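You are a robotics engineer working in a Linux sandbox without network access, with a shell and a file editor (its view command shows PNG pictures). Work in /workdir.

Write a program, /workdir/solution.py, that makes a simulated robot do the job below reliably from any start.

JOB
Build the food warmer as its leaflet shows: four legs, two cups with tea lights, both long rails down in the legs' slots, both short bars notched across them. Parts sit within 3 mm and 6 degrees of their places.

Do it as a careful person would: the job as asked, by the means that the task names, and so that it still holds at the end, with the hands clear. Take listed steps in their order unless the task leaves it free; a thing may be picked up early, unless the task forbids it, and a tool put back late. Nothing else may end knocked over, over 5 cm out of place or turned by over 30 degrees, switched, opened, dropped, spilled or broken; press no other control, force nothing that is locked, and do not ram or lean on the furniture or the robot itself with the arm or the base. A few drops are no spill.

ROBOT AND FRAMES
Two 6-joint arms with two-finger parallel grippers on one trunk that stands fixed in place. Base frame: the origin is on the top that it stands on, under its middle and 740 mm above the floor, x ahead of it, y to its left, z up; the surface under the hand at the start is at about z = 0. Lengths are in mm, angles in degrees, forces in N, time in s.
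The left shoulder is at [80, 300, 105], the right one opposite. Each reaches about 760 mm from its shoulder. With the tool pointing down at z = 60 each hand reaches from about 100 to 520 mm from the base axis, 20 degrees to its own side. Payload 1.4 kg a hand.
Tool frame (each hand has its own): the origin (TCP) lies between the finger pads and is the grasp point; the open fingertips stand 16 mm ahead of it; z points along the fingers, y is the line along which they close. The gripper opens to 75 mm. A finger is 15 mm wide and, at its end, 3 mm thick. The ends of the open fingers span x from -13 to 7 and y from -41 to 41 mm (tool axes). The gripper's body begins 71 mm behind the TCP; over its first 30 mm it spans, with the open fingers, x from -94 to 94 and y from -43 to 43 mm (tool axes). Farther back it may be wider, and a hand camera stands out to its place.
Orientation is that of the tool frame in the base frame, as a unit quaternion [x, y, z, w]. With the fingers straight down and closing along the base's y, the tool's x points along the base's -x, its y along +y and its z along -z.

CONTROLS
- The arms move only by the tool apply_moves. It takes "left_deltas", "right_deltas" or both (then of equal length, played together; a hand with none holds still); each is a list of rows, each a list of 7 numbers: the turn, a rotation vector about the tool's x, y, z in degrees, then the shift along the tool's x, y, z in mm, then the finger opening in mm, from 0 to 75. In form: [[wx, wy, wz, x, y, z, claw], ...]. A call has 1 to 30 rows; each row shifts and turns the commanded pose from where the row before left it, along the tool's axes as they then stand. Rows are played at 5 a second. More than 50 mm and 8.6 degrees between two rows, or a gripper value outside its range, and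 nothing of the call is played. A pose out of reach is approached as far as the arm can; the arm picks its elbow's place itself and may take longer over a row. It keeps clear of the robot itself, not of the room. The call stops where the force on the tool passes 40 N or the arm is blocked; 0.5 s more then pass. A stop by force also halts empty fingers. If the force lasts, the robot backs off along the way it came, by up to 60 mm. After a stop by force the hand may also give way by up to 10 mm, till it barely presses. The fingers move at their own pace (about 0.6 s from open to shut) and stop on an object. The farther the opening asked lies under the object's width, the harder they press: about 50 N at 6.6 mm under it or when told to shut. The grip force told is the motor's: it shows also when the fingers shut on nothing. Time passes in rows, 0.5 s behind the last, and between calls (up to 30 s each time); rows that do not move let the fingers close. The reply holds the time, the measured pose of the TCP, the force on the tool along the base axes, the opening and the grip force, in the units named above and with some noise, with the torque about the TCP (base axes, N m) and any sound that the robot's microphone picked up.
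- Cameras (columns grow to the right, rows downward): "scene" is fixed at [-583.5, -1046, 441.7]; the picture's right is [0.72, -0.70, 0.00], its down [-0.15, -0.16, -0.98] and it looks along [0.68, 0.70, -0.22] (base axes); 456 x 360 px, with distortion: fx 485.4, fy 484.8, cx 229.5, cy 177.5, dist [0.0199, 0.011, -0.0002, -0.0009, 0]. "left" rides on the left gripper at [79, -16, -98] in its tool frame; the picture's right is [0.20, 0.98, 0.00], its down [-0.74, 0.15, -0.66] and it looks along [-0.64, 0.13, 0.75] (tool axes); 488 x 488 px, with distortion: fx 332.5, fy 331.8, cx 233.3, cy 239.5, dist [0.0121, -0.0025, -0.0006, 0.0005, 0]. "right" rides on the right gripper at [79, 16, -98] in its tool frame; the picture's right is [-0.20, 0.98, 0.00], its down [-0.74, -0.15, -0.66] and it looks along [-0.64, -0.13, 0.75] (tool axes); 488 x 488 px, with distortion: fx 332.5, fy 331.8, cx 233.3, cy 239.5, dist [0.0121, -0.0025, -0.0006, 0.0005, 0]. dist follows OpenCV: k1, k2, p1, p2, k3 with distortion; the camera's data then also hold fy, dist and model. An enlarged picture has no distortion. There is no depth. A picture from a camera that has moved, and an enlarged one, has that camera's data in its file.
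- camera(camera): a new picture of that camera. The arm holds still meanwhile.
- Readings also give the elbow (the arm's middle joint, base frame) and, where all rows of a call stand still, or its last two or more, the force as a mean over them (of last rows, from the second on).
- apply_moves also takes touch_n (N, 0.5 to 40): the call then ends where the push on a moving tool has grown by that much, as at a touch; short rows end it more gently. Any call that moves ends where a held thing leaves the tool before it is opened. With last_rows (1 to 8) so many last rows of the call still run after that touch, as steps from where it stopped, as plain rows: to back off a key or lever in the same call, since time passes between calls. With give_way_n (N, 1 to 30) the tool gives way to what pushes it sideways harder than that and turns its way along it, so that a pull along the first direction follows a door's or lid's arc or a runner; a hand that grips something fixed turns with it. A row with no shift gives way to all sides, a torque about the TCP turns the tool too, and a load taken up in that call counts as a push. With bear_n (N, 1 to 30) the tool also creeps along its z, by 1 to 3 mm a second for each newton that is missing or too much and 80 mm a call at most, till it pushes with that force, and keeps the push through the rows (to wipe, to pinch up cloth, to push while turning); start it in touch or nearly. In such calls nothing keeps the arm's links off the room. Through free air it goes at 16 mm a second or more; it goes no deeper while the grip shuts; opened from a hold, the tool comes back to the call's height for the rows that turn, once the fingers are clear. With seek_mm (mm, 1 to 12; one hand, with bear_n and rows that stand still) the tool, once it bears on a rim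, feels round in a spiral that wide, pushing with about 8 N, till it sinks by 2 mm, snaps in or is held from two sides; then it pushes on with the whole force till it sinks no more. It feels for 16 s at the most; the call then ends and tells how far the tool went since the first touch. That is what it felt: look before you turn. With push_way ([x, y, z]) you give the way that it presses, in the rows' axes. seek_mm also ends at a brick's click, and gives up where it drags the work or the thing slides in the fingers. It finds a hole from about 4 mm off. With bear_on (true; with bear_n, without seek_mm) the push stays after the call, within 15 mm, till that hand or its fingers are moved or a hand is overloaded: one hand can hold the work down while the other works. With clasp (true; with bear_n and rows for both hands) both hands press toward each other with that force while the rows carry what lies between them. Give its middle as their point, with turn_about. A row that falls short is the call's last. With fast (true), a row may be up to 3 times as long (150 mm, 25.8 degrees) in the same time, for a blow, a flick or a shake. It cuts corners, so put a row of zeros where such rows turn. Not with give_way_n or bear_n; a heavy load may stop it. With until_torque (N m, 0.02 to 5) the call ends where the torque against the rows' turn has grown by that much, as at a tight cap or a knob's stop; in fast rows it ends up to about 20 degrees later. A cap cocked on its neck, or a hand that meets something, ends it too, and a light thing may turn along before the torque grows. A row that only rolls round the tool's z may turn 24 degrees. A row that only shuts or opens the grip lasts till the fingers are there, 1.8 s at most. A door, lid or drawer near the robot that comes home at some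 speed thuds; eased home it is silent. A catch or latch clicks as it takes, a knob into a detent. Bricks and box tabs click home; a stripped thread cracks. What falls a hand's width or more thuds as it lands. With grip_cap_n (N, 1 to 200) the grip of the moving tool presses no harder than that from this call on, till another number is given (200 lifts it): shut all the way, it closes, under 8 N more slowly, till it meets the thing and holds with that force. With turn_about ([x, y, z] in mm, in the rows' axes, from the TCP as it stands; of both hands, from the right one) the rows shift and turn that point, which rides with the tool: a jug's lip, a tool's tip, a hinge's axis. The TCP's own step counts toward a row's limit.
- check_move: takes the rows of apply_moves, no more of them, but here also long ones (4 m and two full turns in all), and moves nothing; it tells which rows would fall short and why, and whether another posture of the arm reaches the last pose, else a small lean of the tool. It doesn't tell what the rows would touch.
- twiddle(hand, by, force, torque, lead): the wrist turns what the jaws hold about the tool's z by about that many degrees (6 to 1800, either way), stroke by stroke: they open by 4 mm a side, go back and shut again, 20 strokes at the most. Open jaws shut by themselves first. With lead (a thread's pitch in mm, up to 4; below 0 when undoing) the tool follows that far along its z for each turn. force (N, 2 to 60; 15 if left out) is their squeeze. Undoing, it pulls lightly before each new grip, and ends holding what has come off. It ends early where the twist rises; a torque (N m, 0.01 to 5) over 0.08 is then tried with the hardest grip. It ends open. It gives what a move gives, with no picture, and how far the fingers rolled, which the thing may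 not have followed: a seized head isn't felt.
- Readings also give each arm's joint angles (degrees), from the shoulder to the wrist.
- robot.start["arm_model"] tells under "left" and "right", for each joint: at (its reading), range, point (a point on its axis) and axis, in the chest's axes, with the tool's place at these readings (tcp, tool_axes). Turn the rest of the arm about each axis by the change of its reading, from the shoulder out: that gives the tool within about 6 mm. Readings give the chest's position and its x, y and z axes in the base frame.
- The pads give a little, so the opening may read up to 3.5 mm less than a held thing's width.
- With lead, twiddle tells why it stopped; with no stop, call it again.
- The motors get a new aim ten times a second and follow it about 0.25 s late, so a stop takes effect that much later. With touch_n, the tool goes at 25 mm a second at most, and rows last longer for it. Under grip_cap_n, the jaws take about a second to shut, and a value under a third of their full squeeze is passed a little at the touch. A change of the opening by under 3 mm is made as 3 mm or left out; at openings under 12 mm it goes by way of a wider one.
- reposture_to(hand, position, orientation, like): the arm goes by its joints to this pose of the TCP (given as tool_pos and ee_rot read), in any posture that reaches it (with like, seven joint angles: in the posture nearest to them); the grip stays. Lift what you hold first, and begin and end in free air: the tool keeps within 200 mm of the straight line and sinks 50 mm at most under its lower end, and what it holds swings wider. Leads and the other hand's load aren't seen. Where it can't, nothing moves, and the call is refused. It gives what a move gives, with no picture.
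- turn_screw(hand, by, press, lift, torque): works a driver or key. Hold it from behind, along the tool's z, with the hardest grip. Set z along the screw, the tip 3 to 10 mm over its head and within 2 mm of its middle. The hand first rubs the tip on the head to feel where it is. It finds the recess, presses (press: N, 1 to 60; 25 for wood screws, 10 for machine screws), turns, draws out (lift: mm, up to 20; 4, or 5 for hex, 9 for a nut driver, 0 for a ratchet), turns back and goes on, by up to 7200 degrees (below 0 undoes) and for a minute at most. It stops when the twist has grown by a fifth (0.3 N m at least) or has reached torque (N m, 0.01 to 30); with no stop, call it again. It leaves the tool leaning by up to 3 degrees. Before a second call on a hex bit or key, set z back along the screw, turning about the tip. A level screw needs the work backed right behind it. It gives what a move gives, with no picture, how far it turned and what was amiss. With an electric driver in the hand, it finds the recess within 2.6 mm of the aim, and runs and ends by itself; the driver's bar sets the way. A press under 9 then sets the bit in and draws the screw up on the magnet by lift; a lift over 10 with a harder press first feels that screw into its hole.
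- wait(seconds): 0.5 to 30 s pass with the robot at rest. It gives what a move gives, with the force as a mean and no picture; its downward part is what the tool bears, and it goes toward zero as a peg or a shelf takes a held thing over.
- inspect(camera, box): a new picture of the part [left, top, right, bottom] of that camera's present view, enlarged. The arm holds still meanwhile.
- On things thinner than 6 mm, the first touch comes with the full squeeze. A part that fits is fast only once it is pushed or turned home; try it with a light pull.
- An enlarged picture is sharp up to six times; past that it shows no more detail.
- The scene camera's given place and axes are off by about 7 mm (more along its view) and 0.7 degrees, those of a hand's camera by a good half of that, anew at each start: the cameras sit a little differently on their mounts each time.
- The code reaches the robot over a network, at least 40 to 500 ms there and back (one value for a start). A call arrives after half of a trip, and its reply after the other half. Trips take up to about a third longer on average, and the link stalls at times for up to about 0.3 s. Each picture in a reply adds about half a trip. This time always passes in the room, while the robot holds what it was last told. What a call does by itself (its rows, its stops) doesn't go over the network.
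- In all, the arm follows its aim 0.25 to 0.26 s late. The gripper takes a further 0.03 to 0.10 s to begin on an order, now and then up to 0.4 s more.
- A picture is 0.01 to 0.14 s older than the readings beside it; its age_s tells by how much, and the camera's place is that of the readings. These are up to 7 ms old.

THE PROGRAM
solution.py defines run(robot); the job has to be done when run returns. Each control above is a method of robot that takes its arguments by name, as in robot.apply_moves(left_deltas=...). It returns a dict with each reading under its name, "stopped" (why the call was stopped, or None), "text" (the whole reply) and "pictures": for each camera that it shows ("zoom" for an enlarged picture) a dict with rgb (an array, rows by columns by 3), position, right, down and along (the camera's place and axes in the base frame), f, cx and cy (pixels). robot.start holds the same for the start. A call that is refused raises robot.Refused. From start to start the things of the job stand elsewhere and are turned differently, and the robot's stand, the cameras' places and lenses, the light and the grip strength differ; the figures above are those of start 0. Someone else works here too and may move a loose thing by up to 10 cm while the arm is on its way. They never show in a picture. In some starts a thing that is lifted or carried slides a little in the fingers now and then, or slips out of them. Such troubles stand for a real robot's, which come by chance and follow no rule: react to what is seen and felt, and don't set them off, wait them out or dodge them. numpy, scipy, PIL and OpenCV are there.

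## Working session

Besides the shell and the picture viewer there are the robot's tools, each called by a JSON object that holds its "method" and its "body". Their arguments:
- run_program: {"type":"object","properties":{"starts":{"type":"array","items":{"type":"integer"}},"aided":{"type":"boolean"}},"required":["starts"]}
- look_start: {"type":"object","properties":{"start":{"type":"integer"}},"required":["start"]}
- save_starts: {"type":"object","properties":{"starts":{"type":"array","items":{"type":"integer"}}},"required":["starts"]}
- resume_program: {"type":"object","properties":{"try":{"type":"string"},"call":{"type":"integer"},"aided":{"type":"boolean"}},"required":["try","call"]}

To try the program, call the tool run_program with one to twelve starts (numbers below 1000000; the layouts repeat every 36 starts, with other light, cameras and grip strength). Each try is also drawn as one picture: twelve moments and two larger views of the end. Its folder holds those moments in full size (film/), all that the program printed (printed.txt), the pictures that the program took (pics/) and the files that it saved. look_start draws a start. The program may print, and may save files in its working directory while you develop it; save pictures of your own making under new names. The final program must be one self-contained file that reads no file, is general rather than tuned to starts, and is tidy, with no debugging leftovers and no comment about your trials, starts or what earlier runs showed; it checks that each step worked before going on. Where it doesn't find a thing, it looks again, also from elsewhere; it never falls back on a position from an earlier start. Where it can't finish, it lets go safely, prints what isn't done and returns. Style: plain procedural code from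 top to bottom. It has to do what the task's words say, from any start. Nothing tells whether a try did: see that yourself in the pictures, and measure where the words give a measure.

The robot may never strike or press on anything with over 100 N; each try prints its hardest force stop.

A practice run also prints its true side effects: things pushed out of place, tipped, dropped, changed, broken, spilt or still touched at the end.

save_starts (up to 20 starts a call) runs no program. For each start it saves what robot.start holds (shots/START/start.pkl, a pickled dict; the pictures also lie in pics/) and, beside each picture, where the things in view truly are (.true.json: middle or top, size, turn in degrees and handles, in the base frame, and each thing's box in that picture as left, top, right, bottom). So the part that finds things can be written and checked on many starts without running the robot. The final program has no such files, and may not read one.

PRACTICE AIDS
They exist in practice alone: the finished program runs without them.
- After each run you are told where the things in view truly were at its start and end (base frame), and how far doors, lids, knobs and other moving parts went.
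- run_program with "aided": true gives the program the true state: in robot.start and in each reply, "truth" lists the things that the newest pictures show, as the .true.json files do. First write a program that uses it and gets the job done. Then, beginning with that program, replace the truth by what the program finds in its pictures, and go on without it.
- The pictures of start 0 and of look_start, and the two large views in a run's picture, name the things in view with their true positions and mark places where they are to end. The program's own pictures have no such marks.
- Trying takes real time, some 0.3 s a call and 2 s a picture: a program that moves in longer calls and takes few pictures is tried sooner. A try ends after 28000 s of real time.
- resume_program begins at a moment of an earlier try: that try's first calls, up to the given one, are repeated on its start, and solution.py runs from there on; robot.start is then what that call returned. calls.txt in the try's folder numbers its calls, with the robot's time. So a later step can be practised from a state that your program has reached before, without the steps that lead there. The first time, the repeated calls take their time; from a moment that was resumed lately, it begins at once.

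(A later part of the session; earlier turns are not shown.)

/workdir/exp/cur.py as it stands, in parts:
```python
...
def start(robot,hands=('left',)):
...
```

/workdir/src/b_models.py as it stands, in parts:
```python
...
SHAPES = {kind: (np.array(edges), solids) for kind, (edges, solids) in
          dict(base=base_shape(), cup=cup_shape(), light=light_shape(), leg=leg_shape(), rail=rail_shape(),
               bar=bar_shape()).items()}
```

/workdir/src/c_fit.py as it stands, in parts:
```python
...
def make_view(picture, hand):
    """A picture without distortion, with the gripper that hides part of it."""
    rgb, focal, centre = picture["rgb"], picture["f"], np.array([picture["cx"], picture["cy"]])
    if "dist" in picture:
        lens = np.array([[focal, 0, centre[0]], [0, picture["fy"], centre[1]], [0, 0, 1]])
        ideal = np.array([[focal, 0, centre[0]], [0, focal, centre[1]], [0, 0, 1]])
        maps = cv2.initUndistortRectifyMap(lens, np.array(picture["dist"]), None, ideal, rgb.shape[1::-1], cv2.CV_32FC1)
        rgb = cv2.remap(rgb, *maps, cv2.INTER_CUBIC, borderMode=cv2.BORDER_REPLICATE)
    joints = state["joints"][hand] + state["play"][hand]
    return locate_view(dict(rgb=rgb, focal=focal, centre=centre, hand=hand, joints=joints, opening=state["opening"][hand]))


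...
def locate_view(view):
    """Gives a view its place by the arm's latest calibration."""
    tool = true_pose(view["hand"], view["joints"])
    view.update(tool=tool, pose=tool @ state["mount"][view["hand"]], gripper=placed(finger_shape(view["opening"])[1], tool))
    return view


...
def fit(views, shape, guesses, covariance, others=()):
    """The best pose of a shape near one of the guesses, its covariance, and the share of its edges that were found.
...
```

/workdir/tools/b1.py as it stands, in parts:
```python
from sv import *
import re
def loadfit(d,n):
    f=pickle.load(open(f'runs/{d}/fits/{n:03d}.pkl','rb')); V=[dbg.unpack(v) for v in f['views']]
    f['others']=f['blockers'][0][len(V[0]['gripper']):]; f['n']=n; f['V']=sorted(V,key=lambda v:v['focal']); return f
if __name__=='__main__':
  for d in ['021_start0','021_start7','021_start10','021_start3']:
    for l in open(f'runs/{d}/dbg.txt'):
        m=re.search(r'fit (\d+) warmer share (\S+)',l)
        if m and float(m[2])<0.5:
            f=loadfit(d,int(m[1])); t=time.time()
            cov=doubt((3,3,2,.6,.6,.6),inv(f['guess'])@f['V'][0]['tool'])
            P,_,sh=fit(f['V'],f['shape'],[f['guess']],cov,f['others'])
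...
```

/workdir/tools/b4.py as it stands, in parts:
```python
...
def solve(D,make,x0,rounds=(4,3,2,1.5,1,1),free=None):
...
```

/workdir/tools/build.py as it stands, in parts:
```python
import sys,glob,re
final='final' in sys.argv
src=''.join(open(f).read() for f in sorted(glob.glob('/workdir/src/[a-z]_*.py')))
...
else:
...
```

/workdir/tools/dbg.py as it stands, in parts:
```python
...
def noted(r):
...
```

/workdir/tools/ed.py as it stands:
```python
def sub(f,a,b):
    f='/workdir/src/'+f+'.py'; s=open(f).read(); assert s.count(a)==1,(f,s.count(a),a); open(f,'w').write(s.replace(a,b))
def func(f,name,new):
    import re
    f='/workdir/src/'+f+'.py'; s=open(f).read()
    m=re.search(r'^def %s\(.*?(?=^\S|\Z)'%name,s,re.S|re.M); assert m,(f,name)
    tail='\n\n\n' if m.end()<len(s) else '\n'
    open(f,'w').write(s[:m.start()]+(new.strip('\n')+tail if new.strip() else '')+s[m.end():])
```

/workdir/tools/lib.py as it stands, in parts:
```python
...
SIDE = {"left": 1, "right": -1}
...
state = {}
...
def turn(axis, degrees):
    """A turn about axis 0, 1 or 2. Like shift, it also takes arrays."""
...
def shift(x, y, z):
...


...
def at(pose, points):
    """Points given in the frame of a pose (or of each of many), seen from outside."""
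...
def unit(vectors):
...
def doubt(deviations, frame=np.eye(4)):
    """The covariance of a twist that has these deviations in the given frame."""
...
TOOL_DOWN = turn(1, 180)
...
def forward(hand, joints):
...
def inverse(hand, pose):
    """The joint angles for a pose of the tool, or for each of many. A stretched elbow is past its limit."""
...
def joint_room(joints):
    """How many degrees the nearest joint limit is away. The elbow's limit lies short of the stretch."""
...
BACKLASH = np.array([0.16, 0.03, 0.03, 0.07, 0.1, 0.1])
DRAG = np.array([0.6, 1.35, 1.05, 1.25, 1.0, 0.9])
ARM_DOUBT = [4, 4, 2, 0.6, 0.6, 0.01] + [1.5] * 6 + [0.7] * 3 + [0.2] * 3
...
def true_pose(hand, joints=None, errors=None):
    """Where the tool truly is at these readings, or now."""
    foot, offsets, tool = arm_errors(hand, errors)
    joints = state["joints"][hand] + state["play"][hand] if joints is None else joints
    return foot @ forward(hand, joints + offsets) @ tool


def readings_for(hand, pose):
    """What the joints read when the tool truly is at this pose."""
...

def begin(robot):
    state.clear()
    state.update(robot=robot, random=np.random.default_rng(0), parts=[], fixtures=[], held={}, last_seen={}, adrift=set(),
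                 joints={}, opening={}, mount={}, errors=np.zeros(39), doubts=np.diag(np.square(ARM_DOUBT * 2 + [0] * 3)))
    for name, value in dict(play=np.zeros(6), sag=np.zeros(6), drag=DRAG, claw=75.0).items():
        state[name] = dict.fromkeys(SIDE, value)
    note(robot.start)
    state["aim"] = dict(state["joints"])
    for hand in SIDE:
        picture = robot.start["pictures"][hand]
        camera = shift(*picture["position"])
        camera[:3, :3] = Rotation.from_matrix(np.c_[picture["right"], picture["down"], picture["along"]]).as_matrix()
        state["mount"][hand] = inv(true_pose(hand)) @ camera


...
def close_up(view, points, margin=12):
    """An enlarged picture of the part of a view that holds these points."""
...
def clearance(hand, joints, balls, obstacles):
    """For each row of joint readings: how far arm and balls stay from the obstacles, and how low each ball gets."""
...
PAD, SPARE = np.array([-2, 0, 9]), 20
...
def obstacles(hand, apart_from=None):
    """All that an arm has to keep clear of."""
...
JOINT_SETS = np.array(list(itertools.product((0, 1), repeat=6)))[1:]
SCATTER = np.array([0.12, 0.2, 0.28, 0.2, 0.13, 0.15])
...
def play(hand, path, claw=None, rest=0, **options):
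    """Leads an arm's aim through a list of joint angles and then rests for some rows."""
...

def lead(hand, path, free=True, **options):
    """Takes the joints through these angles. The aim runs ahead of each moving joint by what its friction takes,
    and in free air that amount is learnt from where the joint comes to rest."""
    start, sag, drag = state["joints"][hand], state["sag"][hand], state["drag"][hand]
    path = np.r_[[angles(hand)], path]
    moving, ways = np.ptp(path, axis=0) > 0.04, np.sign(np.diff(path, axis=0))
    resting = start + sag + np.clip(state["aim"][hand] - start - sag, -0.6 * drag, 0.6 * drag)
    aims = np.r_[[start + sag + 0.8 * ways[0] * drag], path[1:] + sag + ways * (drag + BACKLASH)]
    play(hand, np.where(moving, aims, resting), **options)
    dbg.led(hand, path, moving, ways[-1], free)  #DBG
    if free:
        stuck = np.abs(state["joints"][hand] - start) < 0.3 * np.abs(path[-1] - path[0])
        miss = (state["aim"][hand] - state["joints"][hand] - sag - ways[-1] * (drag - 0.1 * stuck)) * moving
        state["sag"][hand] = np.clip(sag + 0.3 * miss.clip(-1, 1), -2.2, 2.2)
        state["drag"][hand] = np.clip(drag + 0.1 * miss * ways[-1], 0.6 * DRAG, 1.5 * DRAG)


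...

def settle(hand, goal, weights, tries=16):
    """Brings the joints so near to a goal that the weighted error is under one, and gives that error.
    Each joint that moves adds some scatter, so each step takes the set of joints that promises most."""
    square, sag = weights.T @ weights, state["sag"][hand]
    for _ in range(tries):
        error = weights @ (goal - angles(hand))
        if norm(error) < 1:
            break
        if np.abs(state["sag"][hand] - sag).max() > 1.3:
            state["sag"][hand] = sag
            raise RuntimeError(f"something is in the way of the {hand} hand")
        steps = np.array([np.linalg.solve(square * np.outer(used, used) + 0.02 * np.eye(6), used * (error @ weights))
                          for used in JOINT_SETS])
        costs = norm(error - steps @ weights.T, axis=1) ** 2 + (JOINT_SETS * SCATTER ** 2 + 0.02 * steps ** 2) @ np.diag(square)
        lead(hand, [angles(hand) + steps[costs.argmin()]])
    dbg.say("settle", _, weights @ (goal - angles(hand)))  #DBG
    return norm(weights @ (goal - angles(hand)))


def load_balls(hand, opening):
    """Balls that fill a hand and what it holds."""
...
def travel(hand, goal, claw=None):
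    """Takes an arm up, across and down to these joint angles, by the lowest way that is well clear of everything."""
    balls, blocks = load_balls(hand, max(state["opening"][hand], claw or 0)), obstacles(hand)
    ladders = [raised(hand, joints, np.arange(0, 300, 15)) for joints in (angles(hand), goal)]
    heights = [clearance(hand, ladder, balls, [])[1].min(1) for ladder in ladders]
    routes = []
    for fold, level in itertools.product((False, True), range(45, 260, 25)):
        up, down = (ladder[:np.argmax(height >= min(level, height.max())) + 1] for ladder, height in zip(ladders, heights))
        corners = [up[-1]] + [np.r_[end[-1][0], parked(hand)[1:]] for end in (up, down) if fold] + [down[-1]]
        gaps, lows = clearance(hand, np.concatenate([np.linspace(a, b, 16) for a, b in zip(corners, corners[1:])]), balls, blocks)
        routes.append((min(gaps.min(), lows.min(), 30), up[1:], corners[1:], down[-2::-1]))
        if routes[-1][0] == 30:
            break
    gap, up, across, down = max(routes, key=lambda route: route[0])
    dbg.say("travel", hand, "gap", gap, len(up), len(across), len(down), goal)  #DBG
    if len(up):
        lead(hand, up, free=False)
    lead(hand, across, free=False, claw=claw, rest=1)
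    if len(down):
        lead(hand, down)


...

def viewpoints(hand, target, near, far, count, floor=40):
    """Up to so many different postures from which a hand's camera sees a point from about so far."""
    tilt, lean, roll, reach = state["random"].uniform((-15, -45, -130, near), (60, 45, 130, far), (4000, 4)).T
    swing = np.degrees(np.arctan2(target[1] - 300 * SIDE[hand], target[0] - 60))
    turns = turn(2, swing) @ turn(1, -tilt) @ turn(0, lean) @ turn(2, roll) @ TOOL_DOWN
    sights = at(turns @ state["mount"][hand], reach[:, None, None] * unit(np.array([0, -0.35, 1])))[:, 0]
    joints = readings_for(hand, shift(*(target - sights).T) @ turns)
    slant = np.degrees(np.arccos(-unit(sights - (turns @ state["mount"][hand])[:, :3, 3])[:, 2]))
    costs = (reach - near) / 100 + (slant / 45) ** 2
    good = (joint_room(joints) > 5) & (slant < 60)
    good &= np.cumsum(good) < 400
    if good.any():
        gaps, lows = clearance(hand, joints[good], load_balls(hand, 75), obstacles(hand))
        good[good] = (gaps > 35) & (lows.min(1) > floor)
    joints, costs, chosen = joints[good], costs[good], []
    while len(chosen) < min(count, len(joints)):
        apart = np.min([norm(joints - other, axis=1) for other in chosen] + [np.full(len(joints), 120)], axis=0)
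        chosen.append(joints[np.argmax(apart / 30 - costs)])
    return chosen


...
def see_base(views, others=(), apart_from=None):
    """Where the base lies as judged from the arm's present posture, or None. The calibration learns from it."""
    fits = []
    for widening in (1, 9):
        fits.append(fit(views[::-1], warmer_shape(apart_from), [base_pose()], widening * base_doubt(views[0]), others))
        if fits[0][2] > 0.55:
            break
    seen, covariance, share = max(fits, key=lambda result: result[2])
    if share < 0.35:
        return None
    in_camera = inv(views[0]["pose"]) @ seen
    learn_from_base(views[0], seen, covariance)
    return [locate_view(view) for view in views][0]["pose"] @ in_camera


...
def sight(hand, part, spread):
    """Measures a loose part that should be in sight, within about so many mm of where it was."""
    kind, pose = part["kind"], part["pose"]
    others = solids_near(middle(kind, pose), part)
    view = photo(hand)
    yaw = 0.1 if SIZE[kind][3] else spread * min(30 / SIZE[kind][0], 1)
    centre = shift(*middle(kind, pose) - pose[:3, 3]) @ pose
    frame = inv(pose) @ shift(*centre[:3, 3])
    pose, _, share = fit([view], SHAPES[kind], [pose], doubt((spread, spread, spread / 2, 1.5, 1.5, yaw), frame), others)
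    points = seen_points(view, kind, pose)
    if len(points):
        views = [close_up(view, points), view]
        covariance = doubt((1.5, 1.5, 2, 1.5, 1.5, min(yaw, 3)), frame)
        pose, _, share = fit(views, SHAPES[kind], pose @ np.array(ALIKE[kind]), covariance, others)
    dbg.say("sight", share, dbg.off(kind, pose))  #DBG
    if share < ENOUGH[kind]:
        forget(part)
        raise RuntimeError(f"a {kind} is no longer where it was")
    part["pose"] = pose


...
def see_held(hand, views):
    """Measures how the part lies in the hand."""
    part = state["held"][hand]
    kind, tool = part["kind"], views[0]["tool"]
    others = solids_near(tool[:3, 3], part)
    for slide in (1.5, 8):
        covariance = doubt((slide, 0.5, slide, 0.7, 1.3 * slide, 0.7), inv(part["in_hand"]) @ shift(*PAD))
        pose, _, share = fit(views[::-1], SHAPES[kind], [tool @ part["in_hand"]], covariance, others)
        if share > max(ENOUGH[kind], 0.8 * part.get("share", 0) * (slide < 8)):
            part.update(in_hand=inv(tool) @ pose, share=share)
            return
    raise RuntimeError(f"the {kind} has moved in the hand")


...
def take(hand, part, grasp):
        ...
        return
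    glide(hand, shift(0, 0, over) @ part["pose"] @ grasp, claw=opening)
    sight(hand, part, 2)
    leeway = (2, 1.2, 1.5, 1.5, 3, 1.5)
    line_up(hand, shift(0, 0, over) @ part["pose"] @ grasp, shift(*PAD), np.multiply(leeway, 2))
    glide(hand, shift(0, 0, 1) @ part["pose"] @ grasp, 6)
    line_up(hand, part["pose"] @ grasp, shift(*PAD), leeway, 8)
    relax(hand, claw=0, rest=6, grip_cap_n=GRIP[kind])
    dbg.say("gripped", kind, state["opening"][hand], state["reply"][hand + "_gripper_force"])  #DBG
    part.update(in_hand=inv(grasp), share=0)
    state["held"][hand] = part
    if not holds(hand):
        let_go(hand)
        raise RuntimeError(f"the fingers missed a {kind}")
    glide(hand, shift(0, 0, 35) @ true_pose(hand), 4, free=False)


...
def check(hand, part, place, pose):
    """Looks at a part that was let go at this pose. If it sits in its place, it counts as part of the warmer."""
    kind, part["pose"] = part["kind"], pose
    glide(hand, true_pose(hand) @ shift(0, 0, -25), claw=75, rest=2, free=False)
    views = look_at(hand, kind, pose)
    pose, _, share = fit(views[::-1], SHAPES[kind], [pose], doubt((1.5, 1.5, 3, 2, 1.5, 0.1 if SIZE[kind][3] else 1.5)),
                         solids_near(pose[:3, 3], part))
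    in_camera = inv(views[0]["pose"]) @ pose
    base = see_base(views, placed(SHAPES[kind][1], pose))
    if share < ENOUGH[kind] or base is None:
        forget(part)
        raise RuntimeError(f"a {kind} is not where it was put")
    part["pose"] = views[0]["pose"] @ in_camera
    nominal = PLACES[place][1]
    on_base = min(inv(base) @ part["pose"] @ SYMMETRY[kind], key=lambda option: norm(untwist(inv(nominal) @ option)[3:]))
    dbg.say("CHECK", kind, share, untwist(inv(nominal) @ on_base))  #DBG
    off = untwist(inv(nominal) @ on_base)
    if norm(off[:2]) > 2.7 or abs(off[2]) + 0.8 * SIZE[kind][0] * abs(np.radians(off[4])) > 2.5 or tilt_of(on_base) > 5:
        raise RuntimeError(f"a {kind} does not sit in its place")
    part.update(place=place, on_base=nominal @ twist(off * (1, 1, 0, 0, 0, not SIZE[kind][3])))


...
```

View /workdir/pics/m.png

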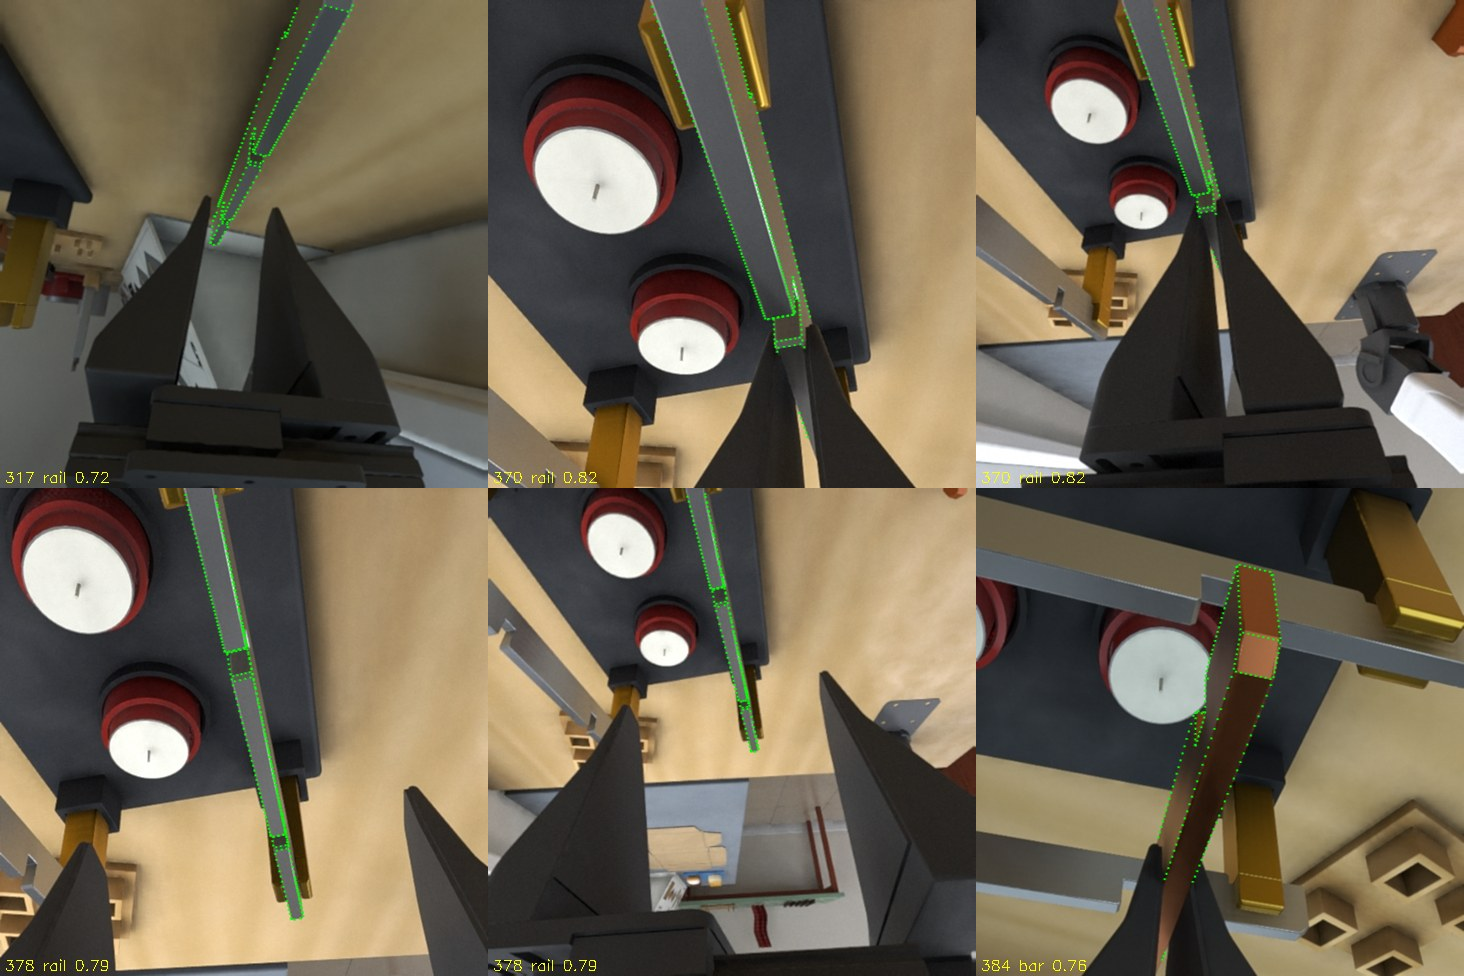

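```bash
cd /workdir && python - <<'E'
import sys; sys.path.insert(0,'tools')
from ed import *
sub('i_look','fit(views[::-1], warmer_shape','fit(views, warmer_shape')
sub('i_look','fit(views[::-1], SHAPES[kind], [tool','fit(views, SHAPES[kind], [tool')
sub('i_look','views = [close_up(view, points), view]','views = [view, close_up(view, points)]')
sub('j_work','fit(views[::-1], SHAPES[kind], [pose]','fit(views, SHAPES[kind], [pose]')
E
python tools/build.py && cat > tools/b6.py <<'E'
from b4 import *
def same(V): return [dict(v,pose=V[0]['pose'],gripper=V[0]['gripper']) for v in V]
for d,ns in [('021_start0',[319,322,325,338,343,346,349,365,367,370,372,384]),('021_start3',[298,301,304,317,320,339,342,389,392,423,426]),('021_start10',[285,288,290,303,306,322,325,358,359,360,361,362])]:
  for n in ns:
    f=loadfit(d,n); T=f['V'][0]['tool']; k=f['kind']
    if k not in('rail','bar'): continue
    H=inv(T)@f['guess']; fr=inv(H)@shift(*PAD)
    t=time.time(); P,C,sh=fit(same(f['V']),SHAPES[k],[f['guess']],doubt((8,.5,8,.7,10,.7),fr),f['others'])
    print(d[4:],n,k,len(f['V']),'%.2f'%sh,'pad',at(inv(P),at(T,PAD)).round(1),'tilt %.1f'%np.degrees(np.arctan2(*(inv(P)@T)[[0,2],2]*(1,-1))),'old',at(inv(f['res'][0]),at(T,PAD)).round(1),'%.1f'%np.degrees(np.arctan2(*(inv(f['res'][0])@T)[[0,2],2]*(1,-1))),'sd',np.sqrt(np.diag(C))[[0,2,4]],'%.1fs'%(time.time()-t))
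E
python tools/b6.py
```

```text
start0 319 rail 2 0.71 pad [-24.4  -0.1  19.9] tilt 34.7 old [-24.4  -0.1  19.9] 34.7 sd [0.15 0.11 0.09] 0.4s
start0 322 rail 2 0.70 pad [-24.4  -0.1  19.9] tilt 34.5 old [-24.4  -0.1  19.9] 34.5 sd [0.15 0.11 0.09] 0.5s
start0 325 rail 2 0.71 pad [-24.6  -0.1  19.9] tilt 34.5 old [-24.6  -0.1  19.9] 34.5 sd [0.15 0.11 0.09] 0.4s
start0 338 rail 2 0.72 pad [-27.8  -0.1  25.1] tilt 18.6 old [-27.5  -0.   25. ] 18.9 sd [0.28 0.16 0.24] 0.6s
start0 343 rail 2 0.71 pad [-27.8  -0.1  25.1] tilt 18.6 old [-27.8  -0.1  25.1] 18.6 sd [0.26 0.16 0.23] 0.6s
start0 346 rail 2 0.71 pad [-27.6  -0.1  25. ] tilt 19.0 old [-27.6  -0.1  25. ] 19.0 sd [0.26 0.15 0.22] 0.7s
start0 349 rail 2 0.72 pad [-27.6  -0.1  25.1] tilt 19.1 old [-27.6  -0.1  25.1] 19.1 sd [0.25 0.15 0.22] 0.7s
start0 365 rail 1 0.78 pad [-22.8  -0.5  42.4] tilt 14.4 old [-24.1  -3.4  43.6] 13.8 sd [0.96 0.77 0.36] 0.3s
start0 367 rail 2 0.82 pad [-24.3  -0.1  22.1] tilt 13.3 old [-23.9  -0.2  21.7] 13.2 sd [0.35 0.68 0.53] 0.9s
start0 370 rail 2 0.82 pad [-24.4  -0.1  22.1] tilt 15.0 old [-24.2  -0.1  21.9] 14.7 sd [0.32 0.6  0.49] 0.8s
start0 372 rail 2 0.81 pad [-24.1  -0.2  21.9] tilt 15.0 old [-24.2  -0.2  22. ] 15.0 sd [0.41 0.72 0.52] 0.7s
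start0 384 bar 2 0.76 pad [-14.7  -0.4  18.8] tilt 14.6 old [-14.7  -0.4  18.8] 14.6 sd [0.18 0.43 0.18] 0.4s
start3 298 rail 2 0.79 pad [-26.5  -0.1  22.1] tilt 12.5 old [-26.2  -0.2  21.7] 12.3 sd [0.33 0.69 0.58] 0.9s
start3 301 rail 2 0.78 pad [-26.5  -0.1  22.2] tilt 12.9 old [-26.3  -0.1  21.9] 12.6 sd [0.32 0.51 0.48] 0.9s
start3 304 rail 2 0.80 pad [-26.2  -0.2  21.6] tilt 12.4 old [-26.2  -0.2  21.7] 12.5 sd [0.34 0.73 0.58] 0.9s
start3 317 rail 2 0.72 pad [-26.2  -0.1  22.2] tilt 20.4 old [-26.2  -0.1  22.2] 20.4 sd [0.25 0.15 0.22] 0.4s
start3 320 rail 2 0.72 pad [-25.7  -0.1  22.1] tilt 20.9 old [-25.7  -0.1  22.1] 20.9 sd [0.24 0.14 0.2 ] 0.6s
start3 339 rail 2 0.80 pad [-23.6  -0.2  20.7] tilt 14.6 old [-23.5  -0.2  20.6] 14.5 sd [0.39 0.71 0.54] 0.9s
start3 342 rail 2 0.75 pad [-24.1  -0.1  20.8] tilt 20.1 old [-23.7  -0.2  20.2] 19.5 sd [0.28 0.14 0.25] 0.5s
start3 389 rail 2 0.76 pad [-29.2  -0.2  25.3] tilt 18.5 old [-29.2  -0.2  25.2] 18.5 sd [0.28 0.17 0.25] 0.4s
start3 392 rail 2 0.76 pad [-29.3  -0.2  25.3] tilt 18.6 old [-29.3  -0.2  25.3] 18.6 sd [0.27 0.16 0.25] 0.7s
start3 423 rail 2 0.77 pad [-28.5  -0.4  27.2] tilt 20.5 old [-26.   -0.9  24.6] 18.4 sd [0.33 0.16 0.27] 0.6s
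start3 426 rail 2 0.75 pad [-28.6  -0.3  27.2] tilt 20.4 old [-28.6  -0.3  27.2] 20.5 sd [0.28 0.15 0.24] 0.6s
start10 285 rail 2 0.67 pad [-21.9  -0.3  21.2] tilt 34.9 old [-21.9  -0.3  21.2] 34.9 sd [0.16 0.1  0.09] 0.4s
start10 288 rail 2 0.69 pad [-21.8  -0.2  21.2] tilt 34.9 old [-21.8  -0.2  21.2] 34.8 sd [0.17 0.1  0.09] 0.6s
start10 290 rail 2 0.68 pad [-21.8  -0.3  21.2] tilt 34.9 old [-21.8  -0.3  21.2] 34.9 sd [0.16 0.1  0.09] 0.4s
start10 303 rail 2 0.79 pad [-25.3  -0.6  20.6] tilt 14.6 old [-24.7  -0.5  19.8] 13.7 sd [0.27 0.19 0.3 ] 0.8s
start10 306 rail 2 0.79 pad [-25.7  -0.7  21. ] tilt 14.7 old [-24.6  -0.4  19.6] 13.7 sd [0.26 0.18 0.29] 0.7s
start10 322 rail 2 0.82 pad [-25.8  -0.2  16.3] tilt 12.3 old [-25.7  -0.3  16.3] 12.5 sd [0.25 0.17 0.29] 0.4s
start10 325 rail 2 0.81 pad [-25.8  -0.3  16.3] tilt 12.3 old [-25.8  -0.3  16.3] 12.3 sd [0.25 0.17 0.29] 0.6s
start10 358 rail 2 0.78 pad [-26.4  -3.8  41.7] tilt 13.1 old [-26.1  -3.8  41.4] 13.3 sd [0.58 0.48 0.23] 0.4s
start10 359 rail 1 0.46 pad [-65.8  -2.3  80.5] tilt 35.1 old [-63.6   7.7  77.1] 35.5 sd [1.5  0.81 0.46] 0.3s
start10 360 rail 2 0.80 pad [-62.7   8.2  76.3] tilt 36.0 old [-62.8   8.3  76.4] 36.0 sd [0.52 0.26 0.15] 0.6s
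start10 361 rail 1 0.59 pad [-26.3  -3.1  48.2] tilt 34.9 old [-26.8  -1.2  48.7] 34.4 sd [0.69 0.34 0.28] 0.3s
start10 362 rail 2 0.70 pad [-27.7  -1.1  48. ] tilt 33.9 old [-27.7  -1.1  48. ] 34.0 sd [0.27 0.14 0.11] 0.5s
```

```bash
cd /workdir && cp -r src src_021 && python - <<'E'
import sys,re; sys.path.insert(0,'tools')
from ed import *
func('b_models','tube','')
# ---- readings from pictures
sub('c_fit','''    joints = state["joints"][hand] + state["play"][hand]
    return locate_view(dict(rgb=rgb, focal=focal, centre=centre, hand=hand, joints=joints, opening=state["opening"][hand]))''',
'''    track(hand, camera_pose(picture) @ inv(state["given_mount"][hand]))
    return locate_view(dict(rgb=rgb, focal=focal, centre=centre, hand=hand, joints=angles(hand), opening=state["opening"][hand]))''')
func('d_arm','note','''
def track(hand, pose):
    """Keeps the joint angles for a reading of the tool's pose, and the play that their change has taken up."""
    joints = inverse(hand, pose)
    play_left = state["play"][hand] - joints + state["joints"].get(hand, joints)
    state["joints"][hand], state["play"][hand] = joints, play_left.clip(-BACKLASH, BACKLASH)


def angles(hand):
    """The joint readings, corrected for the play that has been taken up."""
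    return state["joints"][hand] + state["play"][hand]


def note(reply):
    """Keeps the readings of a reply."""
    for hand in SIDE:
        pose = shift(*reply[hand + "_tool_pos"])
        pose[:3, :3] = Rotation.from_quat(reply[hand + "_ee_rot"]).as_matrix()
        track(hand, pose)
        state["opening"][hand] = reply[hand + "_opening"]
    dbg.noted(reply)  #DBG
    return reply


def camera_pose(picture):
    pose = shift(*picture["position"])
    pose[:3, :3] = Rotation.from_matrix(np.c_[picture["right"], picture["down"], picture["along"]]).as_matrix()
    return pose
''')
func('h_move','angles','')
sub('d_arm','''    joints = state["joints"][hand] + state["play"][hand] if joints is None else joints
    return foot @ forward(hand, joints + offsets) @ tool''','''    return foot @ forward(hand, (angles(hand) if joints is None else joints) + offsets) @ tool''')
func('d_arm','begin','''
def begin(robot):
    state.clear()
    state.update(robot=robot, random=np.random.default_rng(0), parts=[], fixtures=[], held={}, last_seen={}, adrift=set(),
                 joints={}, opening={}, errors=np.zeros(39), doubts=np.diag(np.square(ARM_DOUBT * 2 + [0] * 3)), troubles=0)
    for name, value in dict(play=np.zeros(6), sag=np.zeros(6), drag=DRAG, claw=75.0).items():
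        state[name] = dict.fromkeys(SIDE, value)
    note(robot.start)
    mounts = {hand: inv(true_pose(hand)) @ camera_pose(robot.start["pictures"][hand]) for hand in SIDE}
    state.update(aim=dict(state["joints"]), mount=dict(mounts), given_mount=mounts)
''')
sub('j_work',', state["reply"][hand + "_gripper_force"])',')')
# ---- moving
sub('h_move','def lead(hand, path, free=True, **options):','def lead(hand, path, free=True, rest=2, **options):')
sub('h_move','play(hand, np.where(moving, aims, resting), **options)','play(hand, np.where(moving, aims, resting), rest=rest, **options)')
func('h_move','settle','''
def settle(hand, goal, weights, tries=16):
    """Brings the joints so near to a goal that the weighted error is about one. Each joint that moves adds some
    scatter, so each step takes the set of joints that promises most, or all of them where none promises much."""
    square, sag = weights.T @ weights, state["sag"][hand]
    for tried in range(tries):
        error = weights @ (goal - angles(hand))
        if norm(error) < 1 + 0.5 * tried / tries:
            break
        if np.abs(state["sag"][hand] - sag).max() > 1.3:
            state["sag"][hand] = sag
            raise RuntimeError(f"something is in the way of the {hand} hand")
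        steps = np.array([np.linalg.solve(square * np.outer(used, used) + 0.02 * np.eye(6), used * (error @ weights))
                          for used in JOINT_SETS])
        costs = norm(error - steps @ weights.T, axis=1) ** 2 + (JOINT_SETS * SCATTER ** 2 + 0.02 * steps ** 2) @ np.diag(square)
        in_vain = costs.min() > max(0.75 * error @ error, 1.7) and tried < tries / 2
        lead(hand, [angles(hand) + steps[-1 if in_vain else costs.argmin()]])
    dbg.say("settle", tried, weights @ (goal - angles(hand)))  #DBG
''')
sub('h_move','''        lead(hand, up, free=False)
    lead(hand, across, free=False, claw=claw, rest=1)''','''        lead(hand, up, free=False, rest=0)
    lead(hand, across, free=False, claw=claw)''')
func('h_move','viewpoints','''
def viewpoints(hand, target, near, far, count, floor=40, across=None):
    """Up to so many different postures from which a hand's camera sees a point from about so far:
    from above, or at a slant across a given direction."""
    tilt, lean, roll, reach = state["random"].uniform((-15, -45, -130, near), (60, 45, 130, far), (4000, 4)).T
    swing = np.degrees(np.arctan2(target[1] - 300 * SIDE[hand], target[0] - 60))
    turns = turn(2, swing) @ turn(1, -tilt) @ turn(0, lean) @ turn(2, roll) @ TOOL_DOWN
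    sights = at(turns @ state["mount"][hand], reach[:, None, None] * unit(np.array([0, -0.35, 1])))[:, 0]
    joints = readings_for(hand, shift(*(target - sights).T) @ turns)
    rays = unit(sights - (turns @ state["mount"][hand])[:, :3, 3])
    slant = np.degrees(np.arccos(-rays[:, 2]))
    costs = (reach - near) / 100 + ((slant / 45) ** 2 if across is None else (slant / 15 - 3) ** 2 + 12 * (rays @ across) ** 2)
    good = (joint_room(joints) > 5) & (slant < 60)
    good &= np.cumsum(good) < 600
    if good.any():
        gaps, lows = clearance(hand, joints[good], load_balls(hand, 75), obstacles(hand))
        good[good] = (gaps > 35) & (lows.min(1) > floor)
    joints, costs, chosen = joints[good], costs[good], []
    while len(chosen) < min(count, len(joints)):
        apart = np.min([norm(joints - other, axis=1) for other in chosen] + [np.full(len(joints), 120)], axis=0)
        chosen.append(joints[np.argmax(apart / 30 - costs)])
    return chosen
''')
E
for d in 0 3 7 10; do for k in cup light leg; do echo -n "$d $k: "; grep -B0 -E "fit [0-9]+ $k share|warmer share" runs/021_start$d/dbg.txt | grep -B1 warmer | grep " $k " | awk -F'share ' '{printf "%s ",substr($2,2,3)}' | cut -c1-150; echo; done; done
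```

```text
0 cup: .88 .90 .89 .90 .89 .89 .89 .72 .72 .89 .89 .89 .88 .75 .75 

0 light: .74 .74 .74 .71 .79 .74 .75 .72 .76 

0 leg: .77 .76 .80 .74 .79 .80 .79 .77 .77 .70 .77 .77 .69 .68 .73 .70 .86 .85 .85 .83 .85 .81 .75 .74 .72 .72 .75 .72 .75 .68 .68 .68 .70 .74 .70 .69 .71 .6

3 cup: .90 .91 .90 .74 .72 .88 .89 .88 .88 .88 .73 .77 

3 light: .76 .74 .76 .70 .78 .79 .78 .78 .78 .79 .74 .78 

3 leg: .80 .81 .81 .76 .70 .75 .77 .76 .75 .72 .72 .68 .69 .69 .69 .72 .70 .68 .71 .66 .67 .66 .66 .72 .68 .66 .67 .66 .72 .71 .70 .69 .68 .73 .70 .70 .68 .7

7 cup: .86 .87 .87 .87 .87 .73 .70 .88 .89 .89 .88 .88 .76 .75 

7 light: .78 .79 .80 .75 .83 .80 .79 .79 .79 .77 .82 

7 leg: .76 .78 .77 .70 .77 .72 .67 .76 .74 .74 .73 .83 .85 .82 .82 .77 .52 .53 .48 .48 .46 .53 .50 .59 .58 

10 cup: .88 .90 .89 .90 .90 .76 .80 .83 .84 .84 .84 .85 .71 .75 

10 light: .79 .78 .77 .78 .74 .81 .78 .77 .75 .81 

10 leg: .81 .79 .79 .76 .75 .72 .72 .76 .77 .73 .73 .78 .71 .70 .69 .71 .76 .77 .73 .77 .76 .73 .70 .75 .76 .77 .76 .77 .79 .74 .76 .74 .79 .70 
```

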